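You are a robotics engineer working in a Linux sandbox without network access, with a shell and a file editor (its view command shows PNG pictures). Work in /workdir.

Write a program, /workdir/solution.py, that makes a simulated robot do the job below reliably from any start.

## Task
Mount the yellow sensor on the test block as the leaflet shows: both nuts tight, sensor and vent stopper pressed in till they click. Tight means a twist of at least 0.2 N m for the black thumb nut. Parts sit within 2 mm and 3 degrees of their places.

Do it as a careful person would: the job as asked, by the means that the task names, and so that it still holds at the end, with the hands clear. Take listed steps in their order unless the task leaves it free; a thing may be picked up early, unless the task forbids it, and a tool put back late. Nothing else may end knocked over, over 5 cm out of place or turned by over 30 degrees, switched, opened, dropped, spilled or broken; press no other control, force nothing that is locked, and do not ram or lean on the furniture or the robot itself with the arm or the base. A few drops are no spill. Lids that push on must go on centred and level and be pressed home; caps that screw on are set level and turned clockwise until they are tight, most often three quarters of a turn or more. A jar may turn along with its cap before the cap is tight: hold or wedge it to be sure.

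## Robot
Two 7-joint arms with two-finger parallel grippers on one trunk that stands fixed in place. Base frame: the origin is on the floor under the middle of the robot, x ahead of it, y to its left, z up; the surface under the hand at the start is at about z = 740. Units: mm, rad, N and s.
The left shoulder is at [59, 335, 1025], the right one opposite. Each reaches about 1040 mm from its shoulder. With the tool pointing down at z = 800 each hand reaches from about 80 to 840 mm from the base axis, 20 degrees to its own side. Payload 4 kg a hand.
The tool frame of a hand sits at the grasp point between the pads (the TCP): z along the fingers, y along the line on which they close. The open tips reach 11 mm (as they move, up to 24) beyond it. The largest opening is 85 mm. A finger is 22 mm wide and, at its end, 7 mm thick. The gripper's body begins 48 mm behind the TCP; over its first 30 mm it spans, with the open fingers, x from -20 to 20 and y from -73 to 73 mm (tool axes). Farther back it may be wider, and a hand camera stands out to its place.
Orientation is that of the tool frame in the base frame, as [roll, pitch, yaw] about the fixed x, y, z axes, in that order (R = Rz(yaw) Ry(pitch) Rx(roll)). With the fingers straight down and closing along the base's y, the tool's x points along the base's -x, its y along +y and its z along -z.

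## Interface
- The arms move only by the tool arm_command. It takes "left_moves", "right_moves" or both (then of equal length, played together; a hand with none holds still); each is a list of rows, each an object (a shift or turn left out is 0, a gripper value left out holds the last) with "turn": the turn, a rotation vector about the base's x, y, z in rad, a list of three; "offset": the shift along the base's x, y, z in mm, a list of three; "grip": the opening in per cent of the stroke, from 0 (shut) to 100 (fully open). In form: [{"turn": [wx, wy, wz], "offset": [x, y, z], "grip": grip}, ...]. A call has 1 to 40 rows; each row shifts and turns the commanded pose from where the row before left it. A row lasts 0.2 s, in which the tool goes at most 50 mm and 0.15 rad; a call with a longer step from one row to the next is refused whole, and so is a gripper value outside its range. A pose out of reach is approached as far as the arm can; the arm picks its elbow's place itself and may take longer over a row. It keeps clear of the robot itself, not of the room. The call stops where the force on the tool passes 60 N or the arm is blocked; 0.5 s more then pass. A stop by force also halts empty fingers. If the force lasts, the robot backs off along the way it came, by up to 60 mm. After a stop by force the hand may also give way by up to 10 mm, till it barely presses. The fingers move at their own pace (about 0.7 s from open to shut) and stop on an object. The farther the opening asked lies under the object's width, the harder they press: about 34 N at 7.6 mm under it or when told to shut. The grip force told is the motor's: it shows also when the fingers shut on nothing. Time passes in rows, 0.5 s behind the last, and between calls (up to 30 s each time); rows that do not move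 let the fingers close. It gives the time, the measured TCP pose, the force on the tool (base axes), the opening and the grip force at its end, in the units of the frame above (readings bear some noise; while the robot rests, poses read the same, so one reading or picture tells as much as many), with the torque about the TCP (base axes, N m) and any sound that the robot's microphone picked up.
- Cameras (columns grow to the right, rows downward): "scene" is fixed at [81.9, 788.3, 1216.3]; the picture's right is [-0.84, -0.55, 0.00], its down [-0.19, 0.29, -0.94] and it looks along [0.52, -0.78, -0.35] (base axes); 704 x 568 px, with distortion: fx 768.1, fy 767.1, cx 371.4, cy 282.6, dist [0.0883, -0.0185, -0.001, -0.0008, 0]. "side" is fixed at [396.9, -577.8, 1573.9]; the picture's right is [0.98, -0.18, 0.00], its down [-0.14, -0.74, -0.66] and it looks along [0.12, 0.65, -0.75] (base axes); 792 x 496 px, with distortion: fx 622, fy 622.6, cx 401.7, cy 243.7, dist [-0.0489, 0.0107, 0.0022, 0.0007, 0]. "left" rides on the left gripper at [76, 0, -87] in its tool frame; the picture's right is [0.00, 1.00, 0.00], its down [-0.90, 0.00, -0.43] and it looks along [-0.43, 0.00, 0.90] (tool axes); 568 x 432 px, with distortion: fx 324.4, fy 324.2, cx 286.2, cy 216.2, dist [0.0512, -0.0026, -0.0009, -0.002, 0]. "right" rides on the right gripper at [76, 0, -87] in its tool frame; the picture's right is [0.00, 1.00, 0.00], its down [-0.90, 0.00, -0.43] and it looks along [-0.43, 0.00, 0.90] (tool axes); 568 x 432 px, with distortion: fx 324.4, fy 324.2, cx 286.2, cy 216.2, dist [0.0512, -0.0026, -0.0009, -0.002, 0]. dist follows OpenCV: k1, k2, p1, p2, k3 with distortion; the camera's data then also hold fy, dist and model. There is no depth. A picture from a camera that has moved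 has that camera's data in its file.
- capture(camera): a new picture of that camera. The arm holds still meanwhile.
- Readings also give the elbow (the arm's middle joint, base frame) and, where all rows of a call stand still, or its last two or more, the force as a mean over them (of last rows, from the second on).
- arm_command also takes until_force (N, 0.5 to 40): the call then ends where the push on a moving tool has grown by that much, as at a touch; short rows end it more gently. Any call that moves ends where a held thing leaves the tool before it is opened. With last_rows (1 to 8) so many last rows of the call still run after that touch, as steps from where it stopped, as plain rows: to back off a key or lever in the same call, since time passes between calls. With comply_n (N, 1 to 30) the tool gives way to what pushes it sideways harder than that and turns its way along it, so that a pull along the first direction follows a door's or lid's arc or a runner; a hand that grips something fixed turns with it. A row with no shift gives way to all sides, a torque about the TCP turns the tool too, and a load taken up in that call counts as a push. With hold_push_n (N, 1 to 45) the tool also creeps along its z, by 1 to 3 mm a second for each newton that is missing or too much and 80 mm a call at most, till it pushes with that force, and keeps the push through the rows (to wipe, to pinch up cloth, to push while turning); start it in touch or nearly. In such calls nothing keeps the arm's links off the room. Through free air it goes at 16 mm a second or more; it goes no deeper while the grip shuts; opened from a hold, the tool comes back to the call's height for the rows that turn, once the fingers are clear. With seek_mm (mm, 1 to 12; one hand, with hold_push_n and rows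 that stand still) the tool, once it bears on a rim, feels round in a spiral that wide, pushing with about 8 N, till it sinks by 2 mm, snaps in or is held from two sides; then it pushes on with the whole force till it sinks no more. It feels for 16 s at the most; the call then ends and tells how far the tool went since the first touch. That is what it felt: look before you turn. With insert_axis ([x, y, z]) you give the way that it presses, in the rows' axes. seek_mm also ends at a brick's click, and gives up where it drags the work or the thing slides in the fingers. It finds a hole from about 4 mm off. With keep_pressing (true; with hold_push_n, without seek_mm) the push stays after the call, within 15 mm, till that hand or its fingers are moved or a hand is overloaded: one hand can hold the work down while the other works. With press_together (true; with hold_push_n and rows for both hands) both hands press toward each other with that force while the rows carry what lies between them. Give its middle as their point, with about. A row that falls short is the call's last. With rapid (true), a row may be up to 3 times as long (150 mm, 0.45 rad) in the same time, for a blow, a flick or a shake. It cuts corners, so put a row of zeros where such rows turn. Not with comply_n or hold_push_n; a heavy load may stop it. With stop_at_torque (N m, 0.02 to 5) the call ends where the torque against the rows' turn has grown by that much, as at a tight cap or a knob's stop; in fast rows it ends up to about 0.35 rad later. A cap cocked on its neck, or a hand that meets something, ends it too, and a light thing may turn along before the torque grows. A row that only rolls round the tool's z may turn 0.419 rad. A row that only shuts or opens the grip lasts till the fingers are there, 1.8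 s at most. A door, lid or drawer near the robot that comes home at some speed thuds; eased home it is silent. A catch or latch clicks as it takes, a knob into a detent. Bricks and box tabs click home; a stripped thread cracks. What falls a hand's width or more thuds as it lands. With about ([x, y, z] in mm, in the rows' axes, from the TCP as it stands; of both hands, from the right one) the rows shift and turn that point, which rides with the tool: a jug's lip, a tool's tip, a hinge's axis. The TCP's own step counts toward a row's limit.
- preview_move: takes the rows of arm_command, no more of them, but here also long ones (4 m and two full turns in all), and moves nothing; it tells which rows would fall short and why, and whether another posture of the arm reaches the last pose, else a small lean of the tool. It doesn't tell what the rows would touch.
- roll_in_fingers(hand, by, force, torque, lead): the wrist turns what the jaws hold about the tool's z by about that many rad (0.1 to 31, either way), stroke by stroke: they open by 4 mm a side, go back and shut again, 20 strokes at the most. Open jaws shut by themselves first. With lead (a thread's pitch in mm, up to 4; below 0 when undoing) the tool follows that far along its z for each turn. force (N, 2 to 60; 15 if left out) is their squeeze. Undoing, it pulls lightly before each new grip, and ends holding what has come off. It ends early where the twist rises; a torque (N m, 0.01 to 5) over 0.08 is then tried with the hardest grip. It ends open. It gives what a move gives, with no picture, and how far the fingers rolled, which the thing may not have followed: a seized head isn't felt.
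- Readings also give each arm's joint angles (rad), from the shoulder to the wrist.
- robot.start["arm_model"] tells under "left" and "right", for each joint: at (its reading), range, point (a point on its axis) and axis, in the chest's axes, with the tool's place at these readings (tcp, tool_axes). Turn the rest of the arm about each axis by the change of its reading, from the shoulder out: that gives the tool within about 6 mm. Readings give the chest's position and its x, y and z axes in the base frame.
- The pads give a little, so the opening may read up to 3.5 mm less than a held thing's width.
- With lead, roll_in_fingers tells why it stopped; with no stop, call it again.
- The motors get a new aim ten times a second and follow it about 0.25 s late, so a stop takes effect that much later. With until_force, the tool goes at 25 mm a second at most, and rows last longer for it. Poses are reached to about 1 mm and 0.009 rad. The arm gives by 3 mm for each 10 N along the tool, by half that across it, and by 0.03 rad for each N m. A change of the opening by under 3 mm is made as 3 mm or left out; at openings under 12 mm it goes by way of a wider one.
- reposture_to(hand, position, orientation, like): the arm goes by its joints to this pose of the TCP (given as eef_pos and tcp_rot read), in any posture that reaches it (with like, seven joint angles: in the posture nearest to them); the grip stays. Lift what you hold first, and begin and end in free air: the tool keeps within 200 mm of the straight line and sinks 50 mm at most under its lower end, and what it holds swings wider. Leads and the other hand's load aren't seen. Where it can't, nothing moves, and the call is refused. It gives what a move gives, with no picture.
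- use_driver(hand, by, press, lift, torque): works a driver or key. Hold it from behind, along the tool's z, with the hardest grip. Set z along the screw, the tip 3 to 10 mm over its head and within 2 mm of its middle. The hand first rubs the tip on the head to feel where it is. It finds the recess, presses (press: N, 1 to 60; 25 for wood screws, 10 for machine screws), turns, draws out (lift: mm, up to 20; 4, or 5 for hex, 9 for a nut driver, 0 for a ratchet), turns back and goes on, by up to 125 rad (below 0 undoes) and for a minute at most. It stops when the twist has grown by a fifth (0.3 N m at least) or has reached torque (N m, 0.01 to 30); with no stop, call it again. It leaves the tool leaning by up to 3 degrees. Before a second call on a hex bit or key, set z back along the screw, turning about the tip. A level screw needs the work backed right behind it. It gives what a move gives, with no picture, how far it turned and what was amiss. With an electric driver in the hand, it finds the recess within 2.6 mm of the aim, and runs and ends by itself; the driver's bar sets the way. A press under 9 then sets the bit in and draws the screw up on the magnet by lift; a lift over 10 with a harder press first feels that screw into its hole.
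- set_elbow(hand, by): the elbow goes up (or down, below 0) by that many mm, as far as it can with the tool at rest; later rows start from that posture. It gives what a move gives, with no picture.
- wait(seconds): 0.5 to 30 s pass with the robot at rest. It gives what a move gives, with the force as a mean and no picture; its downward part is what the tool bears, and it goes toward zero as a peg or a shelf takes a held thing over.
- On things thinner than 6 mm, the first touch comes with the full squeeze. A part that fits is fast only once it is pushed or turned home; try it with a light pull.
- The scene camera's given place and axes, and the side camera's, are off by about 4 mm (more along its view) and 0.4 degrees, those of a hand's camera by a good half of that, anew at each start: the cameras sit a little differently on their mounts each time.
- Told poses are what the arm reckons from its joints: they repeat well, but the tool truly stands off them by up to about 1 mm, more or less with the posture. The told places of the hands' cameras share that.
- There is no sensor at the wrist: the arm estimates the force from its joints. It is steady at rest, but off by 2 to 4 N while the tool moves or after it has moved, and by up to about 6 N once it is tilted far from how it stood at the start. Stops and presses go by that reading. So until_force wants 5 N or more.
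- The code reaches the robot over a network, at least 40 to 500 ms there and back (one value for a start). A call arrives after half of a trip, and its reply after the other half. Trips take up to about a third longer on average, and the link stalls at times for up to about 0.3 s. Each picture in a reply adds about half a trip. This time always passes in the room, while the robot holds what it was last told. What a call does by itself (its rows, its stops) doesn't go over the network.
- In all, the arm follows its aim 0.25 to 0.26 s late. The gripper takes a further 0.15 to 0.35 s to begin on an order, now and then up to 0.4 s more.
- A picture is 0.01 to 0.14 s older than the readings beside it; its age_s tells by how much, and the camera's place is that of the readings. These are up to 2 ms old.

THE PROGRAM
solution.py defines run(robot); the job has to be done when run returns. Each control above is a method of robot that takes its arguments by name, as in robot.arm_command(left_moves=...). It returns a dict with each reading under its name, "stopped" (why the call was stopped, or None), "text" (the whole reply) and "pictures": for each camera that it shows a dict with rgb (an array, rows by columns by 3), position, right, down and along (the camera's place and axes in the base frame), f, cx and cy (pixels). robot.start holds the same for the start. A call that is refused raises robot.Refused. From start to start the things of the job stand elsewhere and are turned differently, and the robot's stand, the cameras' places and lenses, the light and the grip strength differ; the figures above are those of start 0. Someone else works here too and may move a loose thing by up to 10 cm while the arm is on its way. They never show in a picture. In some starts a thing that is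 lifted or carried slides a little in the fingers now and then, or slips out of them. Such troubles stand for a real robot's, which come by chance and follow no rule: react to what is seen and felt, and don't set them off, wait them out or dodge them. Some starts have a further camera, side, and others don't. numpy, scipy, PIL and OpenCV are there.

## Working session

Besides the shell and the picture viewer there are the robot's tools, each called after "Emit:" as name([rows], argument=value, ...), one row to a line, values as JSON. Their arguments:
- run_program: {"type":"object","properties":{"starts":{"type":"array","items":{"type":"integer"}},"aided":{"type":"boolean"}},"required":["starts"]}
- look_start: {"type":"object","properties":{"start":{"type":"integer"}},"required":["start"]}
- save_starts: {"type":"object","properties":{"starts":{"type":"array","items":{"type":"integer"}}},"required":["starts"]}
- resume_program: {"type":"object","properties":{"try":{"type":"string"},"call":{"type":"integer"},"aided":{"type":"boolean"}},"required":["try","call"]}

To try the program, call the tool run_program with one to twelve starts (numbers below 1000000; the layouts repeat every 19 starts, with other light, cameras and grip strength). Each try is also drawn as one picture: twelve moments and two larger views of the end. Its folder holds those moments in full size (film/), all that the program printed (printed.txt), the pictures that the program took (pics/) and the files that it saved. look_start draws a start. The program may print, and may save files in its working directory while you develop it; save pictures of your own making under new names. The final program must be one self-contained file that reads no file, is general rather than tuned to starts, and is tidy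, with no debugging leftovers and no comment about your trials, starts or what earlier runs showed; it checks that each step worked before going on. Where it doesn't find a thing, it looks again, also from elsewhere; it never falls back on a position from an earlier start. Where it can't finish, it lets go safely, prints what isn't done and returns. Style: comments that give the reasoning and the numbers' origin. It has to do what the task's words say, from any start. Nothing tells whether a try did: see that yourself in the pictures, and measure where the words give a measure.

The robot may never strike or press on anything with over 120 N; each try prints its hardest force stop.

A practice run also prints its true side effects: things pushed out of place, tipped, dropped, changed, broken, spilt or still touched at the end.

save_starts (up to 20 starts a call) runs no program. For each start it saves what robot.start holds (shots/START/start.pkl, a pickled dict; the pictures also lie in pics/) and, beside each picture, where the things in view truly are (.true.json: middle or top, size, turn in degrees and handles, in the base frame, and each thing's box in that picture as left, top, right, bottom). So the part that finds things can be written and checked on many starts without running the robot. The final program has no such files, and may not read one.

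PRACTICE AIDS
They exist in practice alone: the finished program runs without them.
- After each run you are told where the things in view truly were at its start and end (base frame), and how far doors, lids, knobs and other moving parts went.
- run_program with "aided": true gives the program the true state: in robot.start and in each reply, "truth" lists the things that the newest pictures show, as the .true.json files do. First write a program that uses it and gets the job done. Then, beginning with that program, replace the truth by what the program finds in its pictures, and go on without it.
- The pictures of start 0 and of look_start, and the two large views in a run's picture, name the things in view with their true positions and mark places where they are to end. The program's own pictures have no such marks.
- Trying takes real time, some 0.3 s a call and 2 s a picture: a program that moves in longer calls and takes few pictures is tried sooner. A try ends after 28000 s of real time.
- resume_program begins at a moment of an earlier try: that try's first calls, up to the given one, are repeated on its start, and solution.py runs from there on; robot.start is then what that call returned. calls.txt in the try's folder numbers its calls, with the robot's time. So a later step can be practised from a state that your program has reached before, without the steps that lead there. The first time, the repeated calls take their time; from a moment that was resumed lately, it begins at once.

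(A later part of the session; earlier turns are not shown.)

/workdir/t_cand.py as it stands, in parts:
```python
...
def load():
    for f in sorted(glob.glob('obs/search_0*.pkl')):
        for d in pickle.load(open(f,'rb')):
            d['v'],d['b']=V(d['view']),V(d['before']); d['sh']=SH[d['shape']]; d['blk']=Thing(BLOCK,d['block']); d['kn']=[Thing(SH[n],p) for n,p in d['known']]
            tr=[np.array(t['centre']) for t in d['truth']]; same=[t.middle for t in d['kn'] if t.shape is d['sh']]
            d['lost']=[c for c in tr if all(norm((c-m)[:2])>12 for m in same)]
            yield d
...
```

```bash
cd /workdir; cat p4_bench.py
```

```text
# ---------------------------------------------------------------------------- holds

# Where the pads close on a thing, in its own frame: along which axis, how wide it is there, the
# point between them, how far the tips should reach beyond that point, and a cost for choosing.
# The first grip of each thing leaves it free to go into its seat. The others are for things that
# lie in a tight spot or the wrong way up.
Grip = collections.namedtuple('Grip', 'axis width middle depth cost')
X, Y, Z = np.eye(3)
GRIPS = {RING: [Grip(Y, 50.6, (0, 0, 5), 3.5, 0), Grip(Y, 50.6, (0, 0, 6.3), 2.2, 0.9)],
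         FLANGE: [Grip(Y, 22.8, (0, 0, 22), 9, 0), Grip(Y, 55, (0, 0, 3), 8, 0.7)],
         CLAMP: [Grip(Y, 30, (3, 0, 12), 8, 0), Grip(Z, 18.2, (2, 0, 9.1), 9, 0.3),
                 Grip(X, 33.7, (5.9, 0, 13), 9, 0.9)],
         NUT: [Grip(Y, 25.6, (0, 0, 11), 6, 0), Grip(Y, 25.6, (0, 0, 8), 6, 0.3)],
         SENSOR: [Grip(Y, 32, (0, 0, 31), 9, 0), Grip(Z, 79.7, (0, 0, 24), 12, 0.7)],
         STOPPER: [Grip(Y, 17.8, (0, 0, 10), 7.5, 0), Grip(Y, 17.8, (0, 0, 4), 6, 0.3), Grip(Z, 28, (0, 0, 2), 7, 0.7)]}
# pose is the thing's in the tool frame; points are those of the open hand.
Hold = collections.namedtuple('Hold', 'cost pose width opening points suits_seat')


def hand_points(opening):
    return np.vstack([finger_points(opening), HAND_POINTS])


@functools.lru_cache(maxsize=None)
def holds(shape, *ups):
    """The ways to hold a thing, cheapest first, that keep the hand off the surface under it and
    lean by 60 degrees at most. ups are its upward directions (in its own frame) where it is
    picked up and, if it is to be turned over, where it is put down."""
    ups, found = np.array(ups), []
    # The tips stay 1.5 over the surface; a thing that is turned over may fall the last 3 mm.
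    floors = np.array([1.5 - shape.depth(up) - 3 * (up @ ups[0] < 0.9) for up in ups])
    spins_freely = shape.symmetric and np.abs(ups[:, 2]).min() > 0.99
    for grip in GRIPS[shape]:
        first = grip is GRIPS[shape][0]
        opening = min(grip.width + 8, FULL_OPENING)
        points = hand_points(opening)
        if shape.lying and first:
            rolls = (0, 0.14, -0.14)
        elif shape.symmetric and not spins_freely and ups[:, 2].min() > 0.85:     # askew, perhaps between the studs
            rolls = wrap(np.arange(8) * np.pi / 4)
        else:
            rolls = (0,)
        sides = (1,) if spins_freely else (1, -1)
        for side, pitch, roll in itertools.product(sides, np.arange(48) * np.pi / 24, rolls):
            square = np.array([np.roll(grip.axis, -1), side * grip.axis, side * np.roll(grip.axis, 1)]).T
            axes = turn(roll * Z) @ square @ turn(pitch * Y)
            slopes = ups @ axes
            if slopes[:, 2].max() > -0.48:
                continue
            for aside in (0, 3, -3, 6, -6):     # off the pads' middle
                sag = 10 * np.abs(slopes[:, 0]) - aside * slopes[:, 0] + (opening / 2 + 7) * np.abs(slopes[:, 1])
                depth = min(grip.depth, *(ups @ grip.middle - floors - sag) / -slopes[:, 2])
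                tool = frame(axes, grip.middle + axes @ [aside, 0, depth - tip_length(grip.width)])
                body = apply(tool, points)
                if depth < 2 or shape.solid(body).min() < 2 or (body[points[:, 2] < -25] @ ups.T < floors + 5).any():
                    continue
                # Upright things are set in place straight. A lying one is taken with a lean toward
                # its top, so that the hand is at least 30 degrees over the level, camera up, when it stands.
                straight = axes[2, 2] < -0.45 and axes[2, 0] > 0 if shape.lying else axes[2, 2] < -0.999
                suits_seat = straight and first and roll == aside == 0
                # A radian of lean costs 1; a skew, off-centre or shallow hold costs a part of that.
                cost = (grip.cost + np.arccos(np.minimum(-slopes[:, 2], 1)).mean() + min(2 * abs(roll), 0.3)
                        + abs(aside) / 15 + 0.6 * (1 - depth / grip.depth))
                found.append(Hold(cost, inv(tool), grip.width, opening, points, suits_seat))
    return sorted(found, key=lambda hold: hold.cost)


def holds_for(shape, *ups):
    return holds(shape, *[tuple(up.round(3)) for up in ups])


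# ---------------------------------------------------------------------------- the bench

class Trouble(Exception):
    """A step that can't be done."""


WANTED = {STAND: 1, SENSOR: 1, RING: 1, FLANGE: 1, CLAMP: 2, STOPPER: 1, NUT: 2}     # from the leaflet
MOUNT_SLACK = [1.5, 1.5, 2.6, 0.004, 0.004, 0.004]      # a good half of 4 mm and 0.4 degrees
OPEN_HAND, SHUT_HAND = hand_points(FULL_OPENING), hand_points(0)
# A hand takes the thing with a hold at the pose pick, and lets go of it at the pose place.
# stage is the thing as it will then rest on the table, or None if it goes to its seat.
# With no hold, the shut fingers bear on the thing's top and drag it from the one pose to the other.
Plan = collections.namedtuple('Plan', 'cost hand hold thing pick place stage', defaults=[None] * 4)
RELAY = 1.5         # the cost of putting a thing down on the way; a pose at the arm's limit costs 1


def cheapest(options):
    return sorted(options, key=lambda option: option[0])


def camera_at(point, distance, yaw, lean=(0, 0, 0)):
    """The tool's pose that puts the point in the middle of its picture."""
    axes = tool_pose((0, 0, 0), yaw, lean)[:3, :3]
    return frame(axes, point - axes @ apply(CAMERA_MOUNT, (0, 0, distance)))


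def remounted(mount, x):
    return mount @ frame(turn(x[3:6]), x[:3])


def mount_from_pads(views):
    """How the camera sits on its hand, from where the open pads show in its pictures. Their edges
    lie close together, so the fit is begun from many guesses; the right one gets over 0.9."""
    fits = []
    for guess in sorted(itertools.product((-4, -2, 0, 2, 4), (-4, -2, 0, 2, 4), (-6, -3, 0, 3, 6)), key=norm):
        x, support = solve(lambda x: [(view, view.told @ remounted(frame(at=guess), x), Thing(OPEN_PADS, view.tool), ())
                                      for view in views], MOUNT_SLACK, (8, 6, 4, 2))
        fits.append((-support, remounted(frame(at=guess), x)))
        if support > 0.85:
            break
    return cheapest(fits)[0][1]


class Bench:
    """What is known of the bench, and the ways of the hands over it."""

    def __init__(self, robot):
        self.robot = robot
        self.hands = [Hand(robot, side) for side in ('left', 'right')]
        self.block = None
        self.loose = []
        self.mounted = []                       # on the block, with poses in the block's frame
        self.first_views = []                   # (hand, view) from before anything was touched
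        self.bare = np.zeros(MAP.shape[:2], bool)
        self.seen = np.zeros(MAP.shape[:2], bool)
        self.leaflet = np.zeros(MAP.shape[:2], bool)
        self.clutter = np.zeros(MAP.shape[:2])  # the height of the leaflet and of whatever else stands there

    def block_of(self, hand):
        return hand.block or self.block

    def hand_by(self, point):
        return min(self.hands, key=lambda hand: norm(hand.shoulder - point))

    def table(self, hand):
        return self.block_of(hand).bottom if self.block else TABLE

    def fixed(self, hand):
        """The block and what is mounted on it."""
        block = self.block_of(hand)
        return [block] + [Thing(thing.shape, block.pose @ thing.pose) for thing in self.mounted] if block else []

    def count(self, shape):
        return sum(thing.shape is shape for thing in self.loose + self.mounted)

    def clearance(self, hand, pose, points, things):
        """The least gap between these points of the hand and the things, the clutter and (tips aside) the table."""
        placed = apply(pose, points)
        clutter = self.clutter[cells_of(placed)]
        gaps = (placed[:, 2] - self.table(hand) - clutter)[(clutter > 0) | (points[:, 2] < -25)]
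        return min([gaps.min()] + [thing.distance(placed).min() for thing in things])

    # ------------------------------------------------------------------------ moving about

    @staticmethod
    def parking(hand):
        """Out on its own side, beyond the other hand's work."""
        return tool_pose((380, hand.sign * 480, 1020), hand.sign * np.pi / 2)

    def park(self, hand):
        if norm((hand.pose - self.parking(hand))[:3, 3]) > 5:
            self.fly(hand, self.parking(hand))

    def travel(self, hand, goal, opening=None):
        self.park(self.hands[1 - self.hands.index(hand)])
        return self.fly(hand, goal, opening)

    def fly(self, hand, goal, opening=None):
        """Take the hand to the goal; tells whether it got there. If there is no way or the hand met
        something, it tries once more, from higher up and from its usual posture, as far as it gets."""
        poses = self.route(hand, goal, opening)
        if poses and hand.move(*poses, step=48, grip=opening):
            return True
        say('FLY short', bool(poses), (hand.pose - goal)[:3, 3], REC.last['text'][:200], round(hand.strain(goal), 2))  #DEV
        hand.rise(80, step=35)
        hand.reposture(hand.aim)
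        poses = self.route(hand, goal, opening, 60) or self.flight(hand, [goal], opening, 60)
        return hand.move(*poses, step=48, grip=opening)

    def route(self, hand, goal, opening=None, margin=15):
        """A flight to the goal that the arm can follow, or None. From one lean to another the wrist
        may have to pass through straight, which it can't; then the fingers are set upright between."""
        upright = [tool_pose(pose[:3, 3], yaw_and_lean(pose)[0]) for pose in (hand.aim, goal)]
        for stops in ([], upright, upright[:1], upright[1:]):
            poses = self.flight(hand, stops + [goal], opening, margin)
            if hand.can_follow(poses):
                if stops: say('VIA upright', len(stops))  #DEV
                return poses
        return None

    def flight(self, hand, goals, opening, margin):
        """Poses up, across and down, with the hand and what it holds by the margin over all things
        near the way. A held thing is carried no higher, and at half the speed."""
        points = np.vstack([hand_points(hand.opening), finger_points(opening or hand.opening)]
                           + ([hand.held.cloud[::5]] if hand.held else []))
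        things = [(thing, thing.cloud[:, 2].max()) for thing in self.fixed(hand) + self.loose]
        way = np.array([hand.aim] + hand.through(goals, 25 if hand.held else 35))
        heights = way[:, 2, 3].copy()
        if hand.held:
            heights[1:-1] = 0
        for k, pose in enumerate(way):
            placed = apply(pose, points)
            ground = self.table(hand) + self.clutter[cells_of(placed)]
            for thing, top in things:
                near = thing.distance(np.c_[placed[:, :2], np.full(len(placed), thing.middle[2] - 8)]) < 25
                ground[near] = np.maximum(ground[near], top)
            heights[k] = max(heights[k], pose[2, 3] + margin + (ground - placed[:, 2]).max())
        apart = norm(way[:, None, :2, 3] - way[None, :, :2, 3], axis=-1)
        way[:, 2, 3] = (heights - apart).max(1)                 # climbs at 45 degrees
        poses = list(way) + goals[-1:]
        return [pose for pose, last in zip(poses, [hand.aim] + poses) if np.abs(pose - last).max() > 1e-3] or goals

    # ------------------------------------------------------------------------ looking

    def look_at(self, hand, point, yaw, distance=180):
        """A picture of the point, as nearly upright, at that yaw and at that distance as the arm's
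        reach and the things around allow. From 180 mm a pixel is 0.55 mm."""
        outward = np.cross(unit((point - hand.shoulder) * (1, 1, 0)), UP)
        options = []
        for spin, lean, back in itertools.product((0, np.pi / 2, -np.pi / 2, np.pi), np.arange(6) * 0.13, (0, 40, 80)):
            pose = camera_at(point, distance + back, yaw + spin, lean * outward)
            options.append((5 * max(hand.strain(pose) - 0.8, 0) + lean + abs(spin) / 2 + back / 100, pose))
        for _, pose in cheapest(options):
            if self.clearance(hand, pose, OPEN_HAND, self.fixed(hand) + self.loose) > 15:
                self.travel(hand, pose, FULL_OPENING)
                break
        return hand.look()

    def scan(self, x, facing):
        """Picture the bench from a row of places, with the cameras facing one way or the other, and
        tell where the block seems to be. A picture takes in about 600 mm of x and 250 mm of y."""
        blocks = []
        for hand in self.hands:
            views = []
            for y in (330, 150, -30):
                self.travel(hand, tool_pose((x, hand.sign * y, 1000), facing * hand.sign * np.pi / 2), FULL_OPENING)
                views.append(hand.look())
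            hand.mount_error = mount_from_pads(views)
            for view in views:
                view.camera = view.told @ hand.mount_error
                self.first_views.append((hand, view))
                blocks += [block for block in detect(view, BLOCK, TABLE, []) if view.shows(block.cloud).mean() > 0.6]
        return blocks

    def survey(self):
        """Find the block, calibrate the cameras on it, then find the parts."""
        for hand in self.hands:
            hand.reposture(self.parking(hand))
        blocks = self.scan(600, 1) or self.scan(500, -1) or self.scan(700, -1)
        if not blocks:
            raise Trouble('the test block was not found')
        views = list(self.first_views)
        self.block = best_of(blocks)
        for hand in self.hands[::-1]:
            self.calibrate(hand)
        for hand, view in views:
            view.camera = view.told @ hand.mount_error
            for shape in WANTED:
                self.loose += detect(view, shape, self.table(hand), self.fixed(hand) + self.loose)
            self.map_table(hand, view)
        for thing in sorted(self.loose, key=lambda thing: thing.support):
            if self.count(thing.shape) > WANTED[thing.shape]:
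                self.loose.remove(thing)
        self.map_clutter()
        say('survey', [(t.shape.name[-5:], round(t.support, 2)) for t in self.loose if t.support < 0.65], [s.name for s in WANTED if self.count(s) < WANTED[s]])  #DEV
        for shape in GRIPS:
            while self.count(shape) < WANTED[shape]:
                self.search(shape, self.block.middle)
                self.map_clutter()

    def calibrate(self, hand):
        """Find how the camera sits on this hand, and the block's place by this arm's readings,
        from the open pads and from four views of the bare block that differ as much as may be."""
        leans = [0.3 * np.array([np.cos(a), np.sin(a), 0]) for a in np.arange(8) * np.pi / 4]
        poses = [camera_at(self.block.middle, distance, yaw, lean * scale) for yaw in np.arange(8) * np.pi / 4
                 for lean in leans for distance, scale in ((220, 1), (260, 1.7))]
< truncated lines 280-296 >
...   """x: the camera on its mount, the block, and each view's own error of the arm."""
            cameras = [view.told @ remounted(hand.mount_error, x) for view in views]
            return [(view, camera, Thing(OPEN_PADS, view.tool), ()) for view, camera in zip(views, cameras)] \
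                + [(view, shifted(camera, error), nudged(block, x[6:12]), ())
                   for view, camera, error in zip(views, cameras, x[12:].reshape(-1, 3))]

        x, support = solve(scene, MOUNT_SLACK + [3, 3, 3, 0.002, 0.002, 0.02] + [0.2] * 3 * len(views), (6, 4, 3, 2, 2))
        say(hand.side, 'calibrated', round(support, 2), x[:3], x[3:6] * 1e3, 'block', nudged(block, x[6:12]).middle)  #DEV
        if support > SURE:
            hand.mount_error = remounted(hand.mount_error, x)
            hand.block = self.block = nudged(block, x[6:12])

    def map_table(self, hand, view):
        bare, shown = from_above(view, (view.colours['table'] & (view.clear > 0), view.clear), self.table(hand))
        self.bare |= bare > 0.5
        self.seen |= shown > 0.5

    def map_clutter(self):
        """Whatever covers the table and is no known thing is clutter. Its height is unknown: take
        it to rise from 20 mm at its rim, at the leaflet's slope of 55 degrees. The leaflet is the
        wide thing behind the block; it leans back over table that shows bare from the side."""
        covered = self.seen & ~self.bare
        for thing in [self.block] + self.loose:
            covered &= thing.distance(map_at(TABLE + 8)) > 25
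        covered = cv2.morphologyEx(covered.astype(np.uint8), cv2.MORPH_OPEN, np.ones((7, 7), np.uint8))
        wide = cv2.erode(covered * (MAP[..., 0] > self.block.middle[0]), np.ones((1, 101), np.uint8), borderValue=0)
        self.leaflet = cv2.dilate(wide, np.ones((1, 131), np.uint8)).cumsum(0) > 0
        inward = np.maximum(cv2.distanceTransform(covered, cv2.DIST_L2, 3), self.leaflet.cumsum(0))
        self.clutter = (inward > 0) * (20 + 1.43 * CELL * inward)

    def levelled(self, hand, thing):
        """The thing set down on the table or the block, if it was seen within 2.5 mm of that."""
        gap = min((thing.bottom - self.table(hand) - level for level in (0, HEIGHTS[BLOCK])), key=abs)
        return Thing(thing.shape, shifted(thing.pose, -gap * (abs(gap) < 2.5) * UP), thing.support)

    def check(self, hand, thing, yaw):
        """Look closely at a loose thing, and put right what is known of it and of those round it.
        Someone may have moved them: those that are not there are struck out and looked for.
        Sensor and stopper are seen from the side, too, which tells their ends apart best."""
        spins = (np.pi / 2, 0) if thing.shape.lying else (0,)
        views = [self.look_at(hand, thing.middle, yaw + spin) for spin in spins]
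        view = views[-1]
        for other in [thing] + thing.near(self.loose, 90):
            if other is thing or view.shows(other.cloud).mean() > 0.95:
                level = self.levelled(hand, other)
                guesses = [nudged(level, np.r_[0, 0, 0, a * UP]) for a in other.shape.yaws(other.way, 48)]
                around = other.near(self.fixed(hand) + self.loose, 90)
                fitted = settle(views if other is thing else [view], guesses, 6, around)
                if fitted.support < 0.55 or norm(fitted.middle - other.middle) > 2.5: say('  refit', other.shape.name, round(fitted.support, 2), fitted.middle - other.middle)  #DEV
                # Faint or half hidden, it still gets 0.35; then it has to be just where it was.
                if fitted.support > (0.33 if norm(fitted.middle - other.middle) < 2.5 else 0.5):
                    other.pose, other.support = fitted.pose, fitted.support
                elif other is thing or fitted.support < 0.33:
                    self.loose.remove(other)
                    if other.shape is STAND:
                        self.loose += detect(view, STAND, self.table(hand), self.fixed(hand) + self.loose)[:1]
                    else:
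                        self.search(other.shape, other.middle)
                        return

    def examine(self, shape, point, eye):
        """Look from two sides at a point that was seen from eye; if a thing of that shape is there,
        or nearer to the eye (on top of something), enter it. The sensor is looked for from higher
        up, as it may stand on end, even in the flange."""
        hand = self.hand_by(point)
        views = [self.look_at(hand, point, side * hand.sign * np.pi / 2, 260 if shape is SENSOR else 180)
                 for side in (1, -1)]
        thing = None
        for rise in (0, 25, 50, 75) if shape is SENSOR else (0, 25):
            place = point + rise * (eye - point) / (eye - point)[2]
            found = recognise(views, shape, place, self.table(hand), self.fixed(hand), self.loose)
            say('  examine', shape.name, place, found and (round(found.support, 2), np.degrees(np.arccos(min(found.up[2], 1))).round(), true_err(found)), tru(shape))  #DEV
            thing = best_of(filter(None, (thing, found))) if found else thing
            if thing and thing.support > 0.65:      # look-alikes, such as the thing end for end, get up to 0.6
                break
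        if not thing or thing.near(self.fixed(hand)[1:] + self.loose, 1):
            return False
        self.loose.append(self.levelled(hand, thing))
        return True

    def on_bench(self, point):
        """Whether the point is by a known thing or has the table round it; beyond the edge it has under half."""
        gaps = norm(MAP - point[:2], axis=-1)
        return any(thing.distance(point) < 30 for thing in [self.block] + self.loose) \
            or (self.bare[gaps < 60].mean() > 0.45 and not self.leaflet[gaps < 12].any())

    def search(self, shape, near):
        """Find a thing that has fallen, was moved or was missed. The first pictures are taken
        again, those that show the place near first, and compared; then the bench's ends are seen."""
        round_it = near + [(x, y, 0) for x in range(-100, 101, 25) for y in range(-100, 101, 25)]
        stations = [(hand, before.tool, before) for hand, before in sorted(
            self.first_views, key=lambda pair: -pair[1].shows(round_it).mean())]
        stations += [(hand, tool_pose((x, hand.sign * 420, 1000), -hand.sign * np.pi / 2), None)
                     for hand in self.hands for x in (450, 700)]
        tried = []
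        for hand, pose, before in stations:
            self.travel(hand, pose, FULL_OPENING)
            view, (block, *known) = hand.look(), self.fixed(hand) + self.loose
            self.map_table(hand, view)
            points = [np.array([x, y, TABLE + 10]) for x, y, _ in spot(view, shape, self.table(hand), [block] + known)]
            points += changes(view, before, shape, block, known) if before else []
            for point in sorted(points, key=lambda point: norm((point - near)[:2])):
                if self.on_bench(point) and all(norm(point - other) > 10 for other in tried) and len(tried) < 16:
                    tried.append(point)
                    if self.examine(shape, point, view.camera[:3, 3]):
                        return
        raise Trouble(f'the {shape.name} was not found')

    def find(self, shape, point):
        if not self.examine(shape, point, point + UP):
            self.search(shape, point)

    # ------------------------------------------------------------------------ choosing grasps

    def best_pose(self, hand, thing, hold, things):
        """The cost of that hold on the thing (inf if it can't be had), and the hand's pose for it."""
        options = []
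        for spin in np.arange(24 if thing.shape.symmetric and abs(thing.up[2]) > 0.99 else 1) * np.pi / 12:
            pose = thing.pose @ frame(turn(spin * UP)) @ inv(hold.pose)
            strain = max(hand.strain(pose), hand.strain(shifted(pose, 70 * UP)))
            if strain < 1:
                roll = hand.posture(pose)[2]
                options.append((strain ** 2 + max(abs(roll) - 2.5, 0) + 0.03 * abs(roll - hand.joints[6]), pose))
        best, things = (np.inf, None), thing.near(things, 170)
        for cost, pose in cheapest(options):
            if cost < best[0]:
                gap = self.clearance(hand, pose, hold.points, things)
                if gap > 0:
                    best = cheapest([best, (cost + max(8 - gap, 0) ** 2 / 20, pose)])[0]
        return best

    def picks(self, thing, some_holds, others):
        """The ten best ways to pick the thing up with one of these holds."""
        found = []
        for hold, hand in itertools.product(some_holds, self.hands):
            if len(found) == 10 and hold.cost > found[-1].cost:
                break
            cost, pose = self.best_pose(hand, thing, hold, others)
            if cost < np.inf:
                cost += hold.cost + 0.2 * (norm(hand.pose[:3, 3] - thing.middle) > 150)
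                found = cheapest(found + [Plan(cost, hand, hold, thing, pose)])[:10]
        return found

    def seatings(self, shape, up, seat, others):
        """The ways to bring a thing that lies with that direction up into its seat."""
        found = []
        for hold, hand in itertools.product(holds_for(shape, up), self.hands):
            if hold.suits_seat and hand.block:
                cost, pose = self.best_pose(hand, Thing(shape, shifted(hand.block.pose @ seat, 4 * UP)), hold, others)
                if cost < np.inf:
                    found.append(Plan(cost + hold.cost, hand, hold, place=pose))
        return found

    def stages(self, thing):
        """Bare spots in easy reach of both hands at which to put the thing down, with their costs."""
        room = CELL * cv2.distanceTransform(self.bare.astype(np.uint8), cv2.DIST_L2, 3)
        spots = []
        for cell in itertools.product(range(60, 150, 15), range(150, 480, 20)):
            place = np.r_[MAP[cell], TABLE + 10]
            gap = min([room[cell]] + [other.distance(place) for other in self.loose if other is not thing])
            if gap > 45:
                spots.append((max(100 - gap, 0) / 30 + norm(place - thing.middle) / 1000, place))
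        return cheapest(spots)[:25]

    def plan(self, thing, seat):
        """Which hand takes the thing, how, and where to. It goes to its seat (in the block's frame)
        if one hold serves both ends well. Else it goes to a stage from which one does, and on the
        way it is turned toward the right way up. With no seat it is only moved aside."""
        shape, plans = thing.shape, [Plan(np.inf, None, None)]
        others = self.fixed(self.hands[0]) + [other for other in self.loose if other is not thing]
        for way in self.seatings(shape, thing.up, seat, others) if seat is not None else ():
            plans += [way._replace(cost=way.cost + pick.cost - pick.hold.cost, thing=thing, pick=pick.pick)
                      for pick in self.picks(thing, [way.hold], others) if pick.hand is way.hand]
        for way in [way for way in shape.ways if way.handlings <= thing.way.handlings]:
            if seat is None:
                onward = []
            elif way.handlings:
                onward = [Plan(RELAY * way.handlings + hold.cost, hand, hold)
                          for hand in self.hands for later in shape.ways if later.handlings < way.handlings
                          for hold in holds_for(shape, way.axes[2], later.axes[2])[:6]]
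            else:
                onward = self.seatings(shape, way.axes[2], seat, others)
            least = RELAY + min((plan.cost for plan in onward), default=0 if seat is None else np.inf)
            if least < cheapest(plans)[0].cost:
                plans += self.relays(thing, way, onward, others, least, cheapest(plans)[0].cost)
        best = cheapest(plans)[0]
        return best if best.cost < np.inf else None

    def relays(self, thing, way, onward, others, least, best):
        """Plans that put the thing down in that way, on stages from which one of the onward plans
        can take it. They cost `least` or more; the search ends once it can't beat the best by much."""
        plans, picks = [], self.picks(thing, holds_for(thing.shape, thing.up, way.axes[2]), others)
        for extra, spot_ in self.stages(thing) if picks else ():
            if best < least + extra + picks[0].cost + 0.3:
                break
            for yaw in thing.shape.yaws(way, 12):
                stage = thing.shape.resting(spot_, yaw, self.table(picks[0].hand), way)
                rest = RELAY + extra + min((plan.cost + self.best_pose(plan.hand, stage, plan.hold, others)[0]
                                            for plan in onward), default=0)
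                for pick in picks:
                    if pick.cost + rest < best:
                        cost, place = self.best_pose(pick.hand, stage, pick.hold, others)
                        plans.append(pick._replace(cost=pick.cost + rest + cost, place=place, stage=stage))
                        best = min(best, plans[-1].cost)
        return plans

    def drag_for(self, thing):
        """A plan to drag a thing on the table toward more room, or None if that can't be done or it
        has the 20 mm that a finger needs. A thing that rolls lags by half of the way: with 16 mm
        along the tips' width of 22, it stays under them."""
        others, cloud = thing.near(self.fixed(self.hands[0]) + self.loose, 250), thing.cloud
        top = cloud[cloud[:, 2] > cloud[:, 2].max() - 2.5].mean(0) + 1.5 * UP
        plans = []
        for angle in np.arange(24 if thing.bottom < TABLE + 12 else 0) * np.pi / 12:
            forward, aside, _ = turn(angle * UP).T
            now, halfway, then = (min([other.distance(cloud + way * forward).min() for other in others], default=np.inf)
                                  for way in (0, 8, 16))
            if now > min(20, halfway, then - 3):
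                continue
            for hand, spin, lean, offset in itertools.product(self.hands, (0, np.pi), (0, 0.13, 0.26), (0, 4, -4)):
                # Leaning tips bear with their near edge, so they are set 5 farther out.
                out = unit((top - hand.shoulder) * (1, 1, 0))
                start = tool_pose(top + offset * aside + 5 * np.sign(lean) * out, angle + spin,
                                  lean * np.cross(out, UP)) @ frame(at=-tip_length(0) * Z)
                end = shifted(start, 16 * forward)
                strain = max(hand.strain(start), hand.strain(shifted(end, 40 * UP)))
                gap = min(self.clearance(hand, pose, SHUT_HAND, others) for pose in (start, end)) if strain < 1 else 0
                if gap > 1:
                    cost = (now - then) / 10 + strain ** 2 + 2 * lean + abs(offset) / 15 + max(6 - gap, 0) ** 2 / 20
                    plans.append(Plan(cost, hand, None, thing, start, end))
        return cheapest(plans)[0] if plans else None
```

```bash
cd /workdir; cat p5_job.py
```

```text
# ---------------------------------------------------------------------------- the job

def seat_at(xy, z, yaw=0.0):
    return frame(turn(yaw * UP), (*xy, z))


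# seat    the thing's final pose in the block's frame; the heights were found by touch
# proud   how far over that it is brought; from there it falls, or is screwed or pressed home
# entry   the height over that at which it begins to meet what takes it
# slack   how far short of that it may stop
# seek    if it bears on a rim, it may be pushed in; ring and flange lie loose, so nothing may push on them
Step = collections.namedtuple('Step', 'shape seat proud entry slack seek')
STEPS = ([Step(RING, seat_at(PORT, -3.3), 0, 3, 4.2, False), Step(FLANGE, seat_at(PORT, 4), 0, 3, 1.6, False)]
         + [Step(CLAMP, seat_at(stud, 0, yaw), 18, 12, 2, False) for stud, yaw in zip(STUDS, (-np.pi / 2, np.pi / 2))]
         + [Step(NUT, seat_at(stud, 18), 7, 5, 1.5, True) for stud in STUDS]
         + [Step(SENSOR, seat_at(PORT, 34), 1, 15, 3, True), Step(STOPPER, seat_at(VENT, 0), 1, 11, 4, True)])
# Where else to try round a place that was missed: the holes have 1 mm of play, the aim is up to 2 mm off.
AROUND = [1.2 * np.array([np.cos(a), np.sin(a), 0]) for a in np.array([0, 2, 4, 1, 3, 5]) * np.pi / 3]


class Job(Bench):

    # ------------------------------------------------------------------------ fetching

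    def choose(self, shape, seat, missed):
        """Which thing of that shape to deal with, and a plan for it if there is one. If the fingers
        have no room or have just missed it, a part that lies in its way is moved, or it is dragged out."""
        things = sorted([thing for thing in self.loose if thing.shape is shape],
                        key=lambda thing: self.block.distance(thing.middle))
        choices = [(thing, seat) for thing in things] \
            + [(other, None) for other in things[0].near(self.loose, 45) if other.shape is not STAND]
        plan = next(filter(None, itertools.starmap(self.plan, choices)), None)
        if missed or not plan:
            plan = self.drag_for(things[0]) or plan
        return plan.thing if plan else things[0], plan

    def fetch(self, shape, seat, near):
        """Take up a thing of that shape with a hold that suits the seat; return the plan for it.
        With no seat, put it aside. If one is missing, it is looked for near that point first."""
        looked, missed = set(), False
        for _ in range(30):
            while self.count(shape) < WANTED[shape]:
                self.search(shape, near)
            thing, plan = self.choose(shape, seat, missed)
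            hand = plan.hand if plan else self.hand_by(thing.middle)
            if (hand, thing) not in looked:
                looked.add((hand, thing))
                self.check(hand, thing, yaw_and_lean(plan.pick)[0] if plan else 0)
                continue
            if not plan:
                raise Trouble(f'the {shape.name} lies where no hand can take it')
            say(plan.thing.shape.name, plan.hand.side, round(plan.cost, 2), plan.thing.middle, round(plan.thing.support, 2), 'err', true_err(plan.thing), 'w', plan.hold and plan.hold.width, 'lean', np.degrees([norm(yaw_and_lean(p)[1]) for p in (plan.pick, plan.place)]).round(), 'stage', plan.stage and (plan.stage.middle[:2], plan.stage.way.handlings))  #DEV
            looked, missed = set(), False
            if not plan.hold:
                self.drag(plan)
            elif not self.pick(plan):
                missed = True
            elif not plan.stage:
                return plan
            else:
                self.put_down(plan)
                if seat is None and thing.shape is shape:
                    return plan
        raise Trouble(f'the {shape.name} could not be picked up')

    def drag(self, plan):
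        """Bear on the thing with the shut fingers, draw it along, and see where it has got to.
        Their pads grip better than the table does; 8 N is twice the error of the force reading."""
        hand, thing, way = plan.hand, plan.thing, (plan.place - plan.pick)[:3, 3]
        if self.travel(hand, shifted(plan.pick, 25 * UP), 0):
            hand.move(shifted(plan.pick, 4 * UP), step=10)
            hand.command([{}] * 5 + [{'offset': (way / 8).tolist()}] * 8, hold_push_n=8)
            say('  DRAG', (hand.pose - plan.pick)[:3, 3], hand.force, way, tru(thing.shape))  #DEV
            hand.rise(30, step=4)
            say('  DRAG', tru(thing.shape))  #DEV
        self.loose.remove(thing)
        self.find(thing.shape, thing.middle + 0.7 * way)

    def approach(self, plan):
        """Where the hand comes from: from above, the pads passing the thing on both sides, or
        along the fingers if something overhangs them."""
        _, across, along = plan.pick[:3, :3].T
        things = self.fixed(plan.hand) + self.loose

        def room(back):
            return min(2, *(self.clearance(plan.hand, shifted(plan.pick, share * back), plan.hold.points, things)
                            for share in (0.25, 0.5, 0.75, 1)))

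        return shifted(plan.pick, max(32 * unit(UP - across * across[2]), -45 * along, key=room))

    def pick(self, plan):
        """Tells whether the thing is in the hand. It is left lying if the arm could not get to it
        or on from there; if it isn't where it was seen, it is looked for."""
        hand, hold, thing, above = plan.hand, plan.hold, plan.thing, self.approach(plan)
        arrived = self.travel(hand, above, hold.opening)
        if not arrived or not self.route(hand, shifted(plan.place, 25 * UP)):
            say('BARRED', arrived, REC.last['text'][:200])  #DEV
            hand.barred.append(hand.wrist(plan.place if arrived else plan.pick))
            return False
        hand.barred.clear()
        self.loose.remove(thing)
        there = hand.move(plan.pick, step=4, until_force=10)
        if there:
            hand.grip(hold.width - 4.5)         # gives 16 to 21 N
            say('  grip', hand.opening, hand.squeeze)  #DEV
            if hand.squeeze > 8 and hand.opening < hold.width + 2.5:
                # The pads centre the thing between them; along them it is off by what the arm was.
                miss = (hand.pose - plan.pick)[:3, 3] @ plan.pick[:3, :3] * (1, 0, 1)
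                hand.held = Thing(thing.shape, shifted(hold.pose, -miss))
                hand.rise(8 if thing.bottom < self.table(hand) + 20 else 36, step=4)    # it may be on a stud
                return True
            hand.grip(hold.opening)
        say('  PICK FAILED', there, hand.opening, (hand.pose - plan.pick)[:3, 3], tru(thing.shape))  #DEV
        hand.move(above, step=10)
        self.search(thing.shape, thing.middle)
        return False

    @staticmethod
    def in_hand(hand, view):
        """Correct the held thing's pose from the picture. It may have slid between the pads, or
        even tipped; each is taken to be so only if it fits the picture clearly better."""
        held, axes = Thing(hand.held.shape, view.tool @ hand.held.pose), view.tool[:3, :3]
        firm = fit([view], held, [1.5, 0.3, 0.6, 0.003, 0.003, 0.003], axes, reaches=(5, 3, 2, 2))
        guesses = [firm] + sweep([view], [held], 9 * axes.T[[0, 2]])
        slid, tipped = (best_of(fit([view], guess, [2, 0.3, 2, 0.003, pitch, 0.003], axes) for guess in guesses)
                        for pitch in (0.003, 0.1))
        _, fitted = cheapest([(-firm.support, firm), (0.06 - slid.support, slid), (0.12 - tipped.support, tipped)])[0]
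        say('  in hand', *np.round([firm.support, slid.support, tipped.support], 2), (fitted.middle - held.middle) @ axes, np.degrees(turn_of(inv(held.pose) @ tipped.pose)).round(1), 'true', true_err(fitted), tru(held.shape))  #DEV
        hand.held = Thing(held.shape, inv(view.tool) @ fitted.pose, fitted.support)

    @staticmethod
    def aim_for(hand, target, planned):
        """The tool's pose that brings the held thing to the target, as near to the planned as may be."""
        if hand.held.shape.symmetric:
            (a, b), (c, d) = (inv(target) @ planned @ hand.held.pose)[:2, :2]
            target = target @ frame(turn(np.arctan2(c - b, a + d) * UP))
        return target @ inv(hand.held.pose)

    @staticmethod
    def let_go(hand):
        if hand.held:
            hand.held = None
            hand.grip(hand.opening + 10)
            hand.rise(20)

    def put_down(self, plan):
        """Put the held thing on its stage. If it was turned over, see how it has come to rest."""
        hand, stage = plan.hand, plan.stage
        if not self.travel(hand, shifted(plan.place, 25 * UP)):
            raise Trouble(f'the {stage.shape.name} could not be carried to a free spot')
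        self.in_hand(hand, hand.look())
        goal = self.aim_for(hand, stage.pose, plan.place)
        room = apply(goal, finger_points(hand.opening))[:, 2].min() - stage.bottom
        hand.move(shifted(goal, (8 - min(room, 0)) * UP))
        hand.lower(shifted(goal, max(-1, -room) * UP))
        self.let_go(hand)
        if plan.thing.up @ stage.shape.ways[0].axes[2] > 0.99:
            self.loose.append(stage)
        else:
            self.find(stage.shape, stage.middle)

    # ------------------------------------------------------------------------ seating

    def block_in(self, hand, view, thing):
        """The block as this very picture has it: the arm's readings are off by up to 1 mm, by posture."""
        block = fit([view], hand.block, [0.7, 0.7, 0.3, 1e-4, 1e-4, 0.002], others=[thing] + self.fixed(hand)[1:])
        return block if block.support > SURE else hand.block

    def goal_from_picture(self, plan, target):
        """The tool's pose that brings the held thing to the target (in the block's frame), and the
        pose that it has now. Both come from one picture, so the errors of camera and arm cancel."""
        hand = plan.hand
        view = hand.look()
        self.in_hand(hand, view)
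        block = self.block_in(hand, view, Thing(hand.held.shape, view.tool @ hand.held.pose))
        return self.aim_for(hand, block.pose @ target, plan.place), view.tool

    def insert(self, plan, step):
        """Lower the held thing until it may be let go. If it won't go, look again from above."""
        hand, target = plan.hand, shifted(step.seat, step.proud * UP)
        for _ in range(3):
            above = shifted(self.aim_for(hand, hand.block.pose @ target, plan.place), (step.entry + 12) * UP)
            if not self.travel(hand, above):
                return False
            goal, _ = self.goal_from_picture(plan, target)
            for aside in [0 * UP] + ([] if step.seek else AROUND):
                hand.move(shifted(goal, aside + (step.entry + 3) * UP), step=10)
                short, before = hand.lower(shifted(goal, aside - 2 * UP)) - 2, np.inf
                say('  lowered', (hand.pose - goal)[:3, 3], hand.force)  #DEV
                while step.seek and step.slack < short < min(before - 1.5, step.entry + 4):
                    hand.command([{}] * 5, hold_push_n=10, seek_mm=3, insert_axis=[0, 0, -1])
                    short, before = (hand.pose - goal)[2, 3], short
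                    say('  seek', (hand.pose - goal)[:3, 3], hand.force, (REC.last['stopped'] or '')[30:70])  #DEV
                if short <= step.slack:
                    return True
                hand.rise(max(step.entry + 3 - short, 2), step=4)
        return False

    def centre(self, plan, step):
        """Shift the flange, still held, to the middle of the port. It has over 1 mm of play
        there, and the clamps' feet clear it by only half of that."""
        hand = plan.hand
        for _ in range(6):
            goal, now = self.goal_from_picture(plan, step.seat)
            miss = (goal - now)[:3, 3] * (1, 1, 0)
            say('  centre', -miss, (hand.pose - now)[:3, 3])  #DEV
            if norm(miss) < 0.4:
                return
            hand.move(shifted(goal, 1.5 * UP))
            hand.lower(shifted(goal, -UP))

    def drop(self, plan, step):
        """Let the clamp fall down its stud. At a height of 10 it has to pass a step on the stud
        and the flange's rim: a push there can flip the flange out of the port, but falling it
        finds its own way. Its foot swings back as it falls, so it is let go a little nearer to the
        flange. The fingers feel whether it hangs, and at last they set it square."""
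        hand, width = plan.hand, plan.hold.width
        seat = hand.block.pose @ step.seat
        seated = seat @ inv(plan.hold.pose)
        for bias in (0.7, 0.3, 1.2, 0, 0.7, 1.5, -0.3, 0.7):
            goal, _ = self.goal_from_picture(plan, shifted(step.seat, step.proud * UP))
            hand.move(shifted(goal, bias * seat[:3, 0]), step=4)
            hand.held = None
            hand.grip(width + 6)
            hand.move(shifted(seated, 17 * UP), step=4)         # the tips are 2.5 over a seated clamp
            hand.grip(width - 4.5)
            say('  dropped', bias, hand.squeeze, tru(CLAMP))  #DEV
            if hand.squeeze < 8:
                hand.grip(width + 8)
                if hand.move(seated, step=4, until_force=8):
                    hand.grip(width - 4.5)
                break
            hand.held = Thing(CLAMP, inv(hand.pose) @ shifted(seat, 9.5 * UP))
            hand.rise(6, step=4)
        hand.held = None
        hand.grip(width + 10)
        hand.rise(35)

    def sits(self, hand, shape, seat, height=2.0):
        """Look, from a second side if need be, whether the thing is within 2 mm and 3 degrees of the seat."""
        yaw = yaw_and_lean(hand.pose)[0]
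        for spin in (0, np.pi / 2):
            view = self.look_at(hand, apply(hand.block.pose @ seat, shape.middle), yaw + spin)
            block = self.block_in(hand, view, Thing(shape, hand.block.pose @ seat))
            others = [thing for thing in self.fixed(hand) if thing.shape is not shape or shape in (CLAMP, NUT)]
            others += Thing(shape, block.pose @ seat).near(self.loose, 40)
            thing = fit([view], Thing(shape, block.pose @ seat), [1.5, 1.5, height / 2, 0.02, 0.02, 0.1],
                        others=others, reaches=(5, 4, 3, 2, 2))
            miss = inv(seat) @ inv(block.pose) @ thing.pose
            twist = turn_of(miss) * (1, 1, not shape.symmetric)
            say('  sits', round(thing.support, 2), miss[:3, 3], np.degrees(twist), tru(shape))  #DEV
            there = thing.support > (0.4 if shape is FLANGE else 0.5)       # its edges are faint, grey on grey
            if there and norm(miss[:2, 3]) < 2 and abs(miss[2, 3]) < height and norm(twist) < np.radians(3):
                return True
        say('NOT SEATED', shape.name, tru(shape))  #DEV
        return False

    def tighten(self, hand, step):
        """Screw the held nut down: about 7 turns at a pitch of 1 mm. It is tight when two strokes
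        in a row end at 0.35 N m: the 0.2 asked for, and 0.15 for the reading's error.

        Open fingers would pass the flange's hub with under 2 mm to spare, so they stay across the
        block and make a quarter turn at a time. With the tips 27 over the block, the pads are on
        the nut's head all the way down.
        """
        width, stops = GRIPS[NUT][0].width, 0
        at = (*(hand.pose @ hand.held.pose)[:2, 3], hand.block.middle[2] + 27 + tip_length(width))
        across = min(turn_of(hand.block.pose)[2] + np.array([1, -1]) * np.pi / 2,
                     key=lambda yaw: abs(hand.posture(tool_pose(at, yaw))[2]))
        begin = tool_pose(at, across + np.pi / 4)
        self.let_go(hand)
        hand.move(shifted(begin, 20 * UP))
        for _ in range(48):
            hand.move(begin, step=4)
            reply = hand.note(self.robot.roll_in_fingers(hand=hand.side, by=np.pi / 2, force=15, torque=0.35, lead=1))
            say('  rolled', reply['fingers rolled'], reply['strokes'], hand.opening, (hand.pose - begin)[:3, 3], round(hand.joints[6], 2), reply['time_s'], (reply['stopped'] or '')[:30], reply.get('heard'), tru(NUT), tru(CLAMP))  #DEV
            stops = stops + 1 if 'twist' in (reply['stopped'] or '') else 0
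            if stops == 2:
                break
        hand.rise(20)
        down = self.sits(hand, NUT, step.seat)
        if down != (stops == 2):
            raise Trouble('a thumb nut ' + ('does not get tight' if down else 'jams above its clamp'))
        return down

    def press(self, hand, step):
        """Press the thing home from straight above with the shut fingers, harder till it clicks.
        Push fits take up to 30 N."""
        self.mounted.append(Thing(step.shape, step.seat))
        top = (0, 0, step.shape.wires[:, 2].max() + tip_length(0))
        options = []
        for other, yaw in itertools.product([other for other in self.hands if other.block], np.arange(12) * np.pi / 6):
            pose = tool_pose(apply(other.block.pose @ step.seat, top), yaw)
            options.append((other.strain(pose) ** 2 + 0.2 * (other is not hand)
                            + 0.05 * abs(other.posture(pose)[2] - other.joints[6])
                            + max(20 - self.clearance(other, pose, HAND_POINTS, self.fixed(other)), 0), other, pose))
        _, hand, pose = cheapest(options)[0]
        self.travel(hand, shifted(pose, 25 * UP), 0)
        hand.move(shifted(pose, 5 * UP), step=10)
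        for force in (10, 24, 32, 40):
            if not any(other.heard_click for other in self.hands):
                hand.command([{}] * 8, hold_push_n=force)
                say('  press', force, REC.last.get('heard'), (hand.pose - pose)[:3, 3], hand.force, tru(step.shape))  #DEV
        hand.rise(30)
        self.mounted.pop()
        if not any(other.heard_click for other in self.hands) or not self.sits(hand, step.shape, step.seat):
            raise Trouble(f'the {step.shape.name} has not clicked home')
        return True

    def attempt(self, step):
        """Fetch the thing and bring it home. Tells whether that worked; if not, it is found again.
        Ring and flange are looked at afterwards, by base_is_shifted."""
        target = shifted(step.seat, step.proud * UP)
        plan = self.fetch(step.shape, target, self.place_of(step))
        hand, done = plan.hand, True
        for either in self.hands:
            either.heard_click = False
        if not self.insert(plan, step):
            self.put_down(plan._replace(place=plan.pick, stage=plan.thing))
            return False
        if step.shape is RING:
            self.let_go(hand)
        elif step.shape is FLANGE:
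            self.centre(plan, step)
            self.let_go(hand)
        elif step.shape is CLAMP:
            self.drop(plan, step)
            done = self.sits(hand, CLAMP, step.seat)
        elif step.shape is NUT:
            done = self.tighten(hand, step)
        else:
            self.let_go(hand)
            done = self.sits(hand, step.shape, target, height=4) and self.press(hand, step)
        if not done:
            self.find(step.shape, self.place_of(step))
        return done

    def place_of(self, step):
        return apply(self.block.pose @ step.seat, step.shape.middle)

    def find_dropped(self):
        """Look for what has slipped out of a hand: under it, if it stood still, or else all round."""
        hand = next(hand for hand in self.hands if hand.held)
        shape, near, hand.held = hand.held.shape, apply(hand.pose, hand.held.middle), None
        say('DROPPED', shape.name, (near - self.block.middle).round(), tru(shape))  #DEV
        hand.rise(50)
        self.search(shape, near)

    def base_is_shifted(self):
        """Until a nut is tight, ring and flange lie loose, and whatever touches them may shift
        them. Look at the upper one, unless a fallen part covers it."""
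        if not self.mounted or any(thing.shape is NUT for thing in self.mounted):
            return False
        step = STEPS[min(len(self.mounted), 2) - 1]
        hand = min([hand for hand in self.hands if hand.block],
                   key=lambda hand: norm(hand.pose[:3, 3] - self.block.middle))
        return not Thing(step.shape, self.block.pose @ step.seat).near(self.loose, 10) \
            and not self.sits(hand, step.shape, step.seat)

    def assemble(self):
        """Go through the steps of the leaflet; a step that fails is begun again. While ring or
        flange are out of place, what lies on top is taken off and put aside."""
        for _ in range(4 * len(STEPS)):
            try:
                while self.base_is_shifted():
                    self.mounted.pop()
                    step = STEPS[len(self.mounted)]
                    self.find(step.shape, self.place_of(step))
                    self.fetch(step.shape, None, self.place_of(step))
                step = STEPS[len(self.mounted)]
                if self.attempt(step):
                    self.mounted.append(Thing(step.shape, step.seat))
            except Dropped:
                self.find_dropped()
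            if len(self.mounted) == len(STEPS):
                return
        raise Trouble(f'the {step.shape.name} does not go into its place')

    def withdraw(self):
        """Set down what a hand still holds, right where it is, and take both hands clear."""
        for hand in self.hands:
            if hand.held:
                with contextlib.suppress(Dropped):
                    hand.lower(shifted(hand.aim, (TABLE - hand.aim[2, 3]) * UP), step=4)
                self.let_go(hand)
        for hand in sorted(self.hands, key=lambda hand: hand.pose[2, 3]):
            self.park(hand)


def run(robot):
    job = Job(robot)
    try:
        job.survey()
        job.assemble()
    except (Trouble, robot.Refused) as trouble:
        print(f'Stopped: {trouble}. Not mounted:', ', '.join(step.shape.name for step in STEPS[len(job.mounted):]))
    job.withdraw()
```

```bash
cd /workdir; cat mont.py; sed -n 275,298p p4_bench.py; ls runs/060_start103; python3 - <<'E'
import json,glob
for f in sorted(glob.glob('runs/060_start103/pics/*.json')):
    n=int(f.split('/')[-1][:3])
    if n>=400 or n<40:
        j=json.load(open(f)); print(f.split('/')[-1], [round(x) for x in j['position']], [round(x,2) for x in j['along']])
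E
```

```text
import sys, cv2, numpy as np
# usage: mont.py out cols scale files...
out, cols, sc = sys.argv[1], int(sys.argv[2]), float(sys.argv[3])
ims=[]
for f in sys.argv[4:]:
    crop=None
    if ':' in f:
        f,c=f.split(':'); crop=list(map(int,c.split(',')))
    im=cv2.imread(f)
    if crop: im=im[crop[1]:crop[3],crop[0]:crop[2]]
    im=cv2.resize(im,None,fx=sc,fy=sc,interpolation=cv2.INTER_CUBIC if sc>1 else cv2.INTER_AREA)
    cv2.putText(im,'/'.join(f.split('/')[-3:]).replace('/pics','').replace('.png',''),(4,14),0,0.45,(0,255,255),1)
    ims.append(im)
H=max(i.shape[0] for i in ims); W=max(i.shape[1] for i in ims)
rows=(len(ims)+cols-1)//cols
M=np.zeros((rows*H,cols*W,3),np.uint8)
for k,i in enumerate(ims): M[k//cols*H:k//cols*H+i.shape[0],k%cols*W:k%cols*W+i.shape[1]]=i
cv2.imwrite(out,M)
        """Find how the camera sits on this hand, and the block's place by this arm's readings,
        from the open pads and from four views of the bare block that differ as much as may be."""
        leans = [0.3 * np.array([np.cos(a), np.sin(a), 0]) for a in np.arange(8) * np.pi / 4]
        poses = [camera_at(self.block.middle, distance, yaw, lean * scale) for yaw in np.arange(8) * np.pi / 4
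                 for lean in leans for distance, scale in ((220, 1), (260, 1.7))]
        poses = [pose for pose in poses if hand.strain(pose) < 0.7 and abs(hand.posture(pose)[2]) < 2.8
                 and angle_between((pose @ CAMERA_MOUNT)[:3, 2], -UP) < 0.75]
        chosen = poses[:1]
        while 0 < len(chosen) < 4:
            chosen.append(max(poses, key=lambda pose: min(
                norm(turn_of(pose @ inv(other))) + 2 * angle_between(pose[:3, 2], other[:3, 2]) for other in chosen)))
        views = []
        for pose in sorted(chosen, key=lambda pose: abs(hand.posture(pose)[2] - hand.joints[6])):
            self.travel(hand, pose)
            views.append(hand.look())
        if not views:
            return
        self.first_views += [(hand, view) for view in views]
        block = best_of(settle([view], [self.block], 8, ()) for view in views)

        def scene(x):
            """x: the camera on its mount, the block, and each view's own error of the arm."""
            cameras = [view.told @ remounted(hand.mount_error, x) for view in views]
            return [(view, camera, Thing(OPEN_PADS, view.tool), ()) for view, camera in zip(views, cameras)] \
calls.txt
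film
film.png
pics
printed.txt
solution.py
000_left.json [357, 157, 1192] [0.43, -0.0, -0.9]
000_right.json [395, -272, 1157] [0.43, -0.0, -0.9]
000_scene.json [358, -846, 1180] [0.24, 0.9, -0.36]
000_side.json [445, 426, 1588] [0.13, -0.54, -0.83]
006_left.json [601, 253, 1088] [0.0, 0.43, -0.9]
009_left.json [600, 74, 1088] [0.0, 0.43, -0.9]
013_left.json [600, -106, 1088] [0.0, 0.43, -0.9]
019_right.json [601, -254, 1087] [-0.0, -0.43, -0.9]
022_right.json [600, -74, 1088] [0.0, -0.43, -0.9]
026_right.json [600, 106, 1088] [0.0, -0.43, -0.9]
030_right.json [581, -102, 1034] [0.0, 0.07, -1.0]
033_right.json [548, -86, 991] [0.15, -0.0, -0.99]
037_right.json [564, -87, 1033] [0.06, 0.0, -1.0]
401_left.json [601, 132, 920] [-0.36, 0.23, -0.9]
405_left.json [496, 108, 920] [0.22, 0.37, -0.9]
414_left.json [606, -28, 985] [-0.28, -0.49, -0.82]
421_left.json [542, -137, 1003] [0.22, 0.37, -0.9]
430_left.json [542, -138, 1002] [0.22, 0.37, -0.9]
433_left.json [697, 256, 914] [-0.05, -0.43, -0.9]
436_left.json [764, 168, 914] [-0.43, 0.05, -0.9]
446_left.json [547, 320, 881] [-0.43, -0.0, -0.9]
453_left.json [470, 397, 914] [0.0, -0.43, -0.9]
456_left.json [548, 320, 914] [-0.43, -0.0, -0.9]
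459_left.json [600, 253, 1089] [0.0, 0.43, -0.9]
462_left.json [470, 240, 916] [0.0, 0.43, -0.9]
465_left.json [470, 396, 915] [0.0, -0.43, -0.9]
468_left.json [599, -106, 1086] [0.0, 0.43, -0.9]
471_left.json [600, 76, 1089] [0.0, 0.42, -0.91]
474_left.json [539, -221, 944] [0.18, 0.61, -0.77]
480_right.json [600, -254, 1088] [-0.0, -0.43, -0.9]
483_right.json [600, -73, 1087] [-0.0, -0.43, -0.9]
486_right.json [599, 106, 1088] [0.0, -0.44, -0.9]
489_right.json [580, -100, 1033] [0.0, 0.06, -1.0]
492_right.json [548, -85, 991] [0.15, -0.01, -0.99]
495_right.json [564, -86, 1033] [0.07, 0.0, -1.0]
498_right.json [579, -68, 1033] [0.0, -0.07, -1.0]
505_left.json [528, -42, 985] [0.24, -0.2, -0.95]
508_left.json [419, -87, 981] [0.62, 0.01, -0.78]
514_left.json [562, -88, 1035] [0.07, 0.0, -1.0]
517_left.json [449, 497, 1087] [0.0, -0.43, -0.9]
520_left.json [700, 495, 1088] [-0.0, -0.43, -0.9]
525_right.json [448, -496, 1087] [0.01, 0.43, -0.9]
528_right.json [699, -496, 1087] [0.0, 0.43, -0.9]
```

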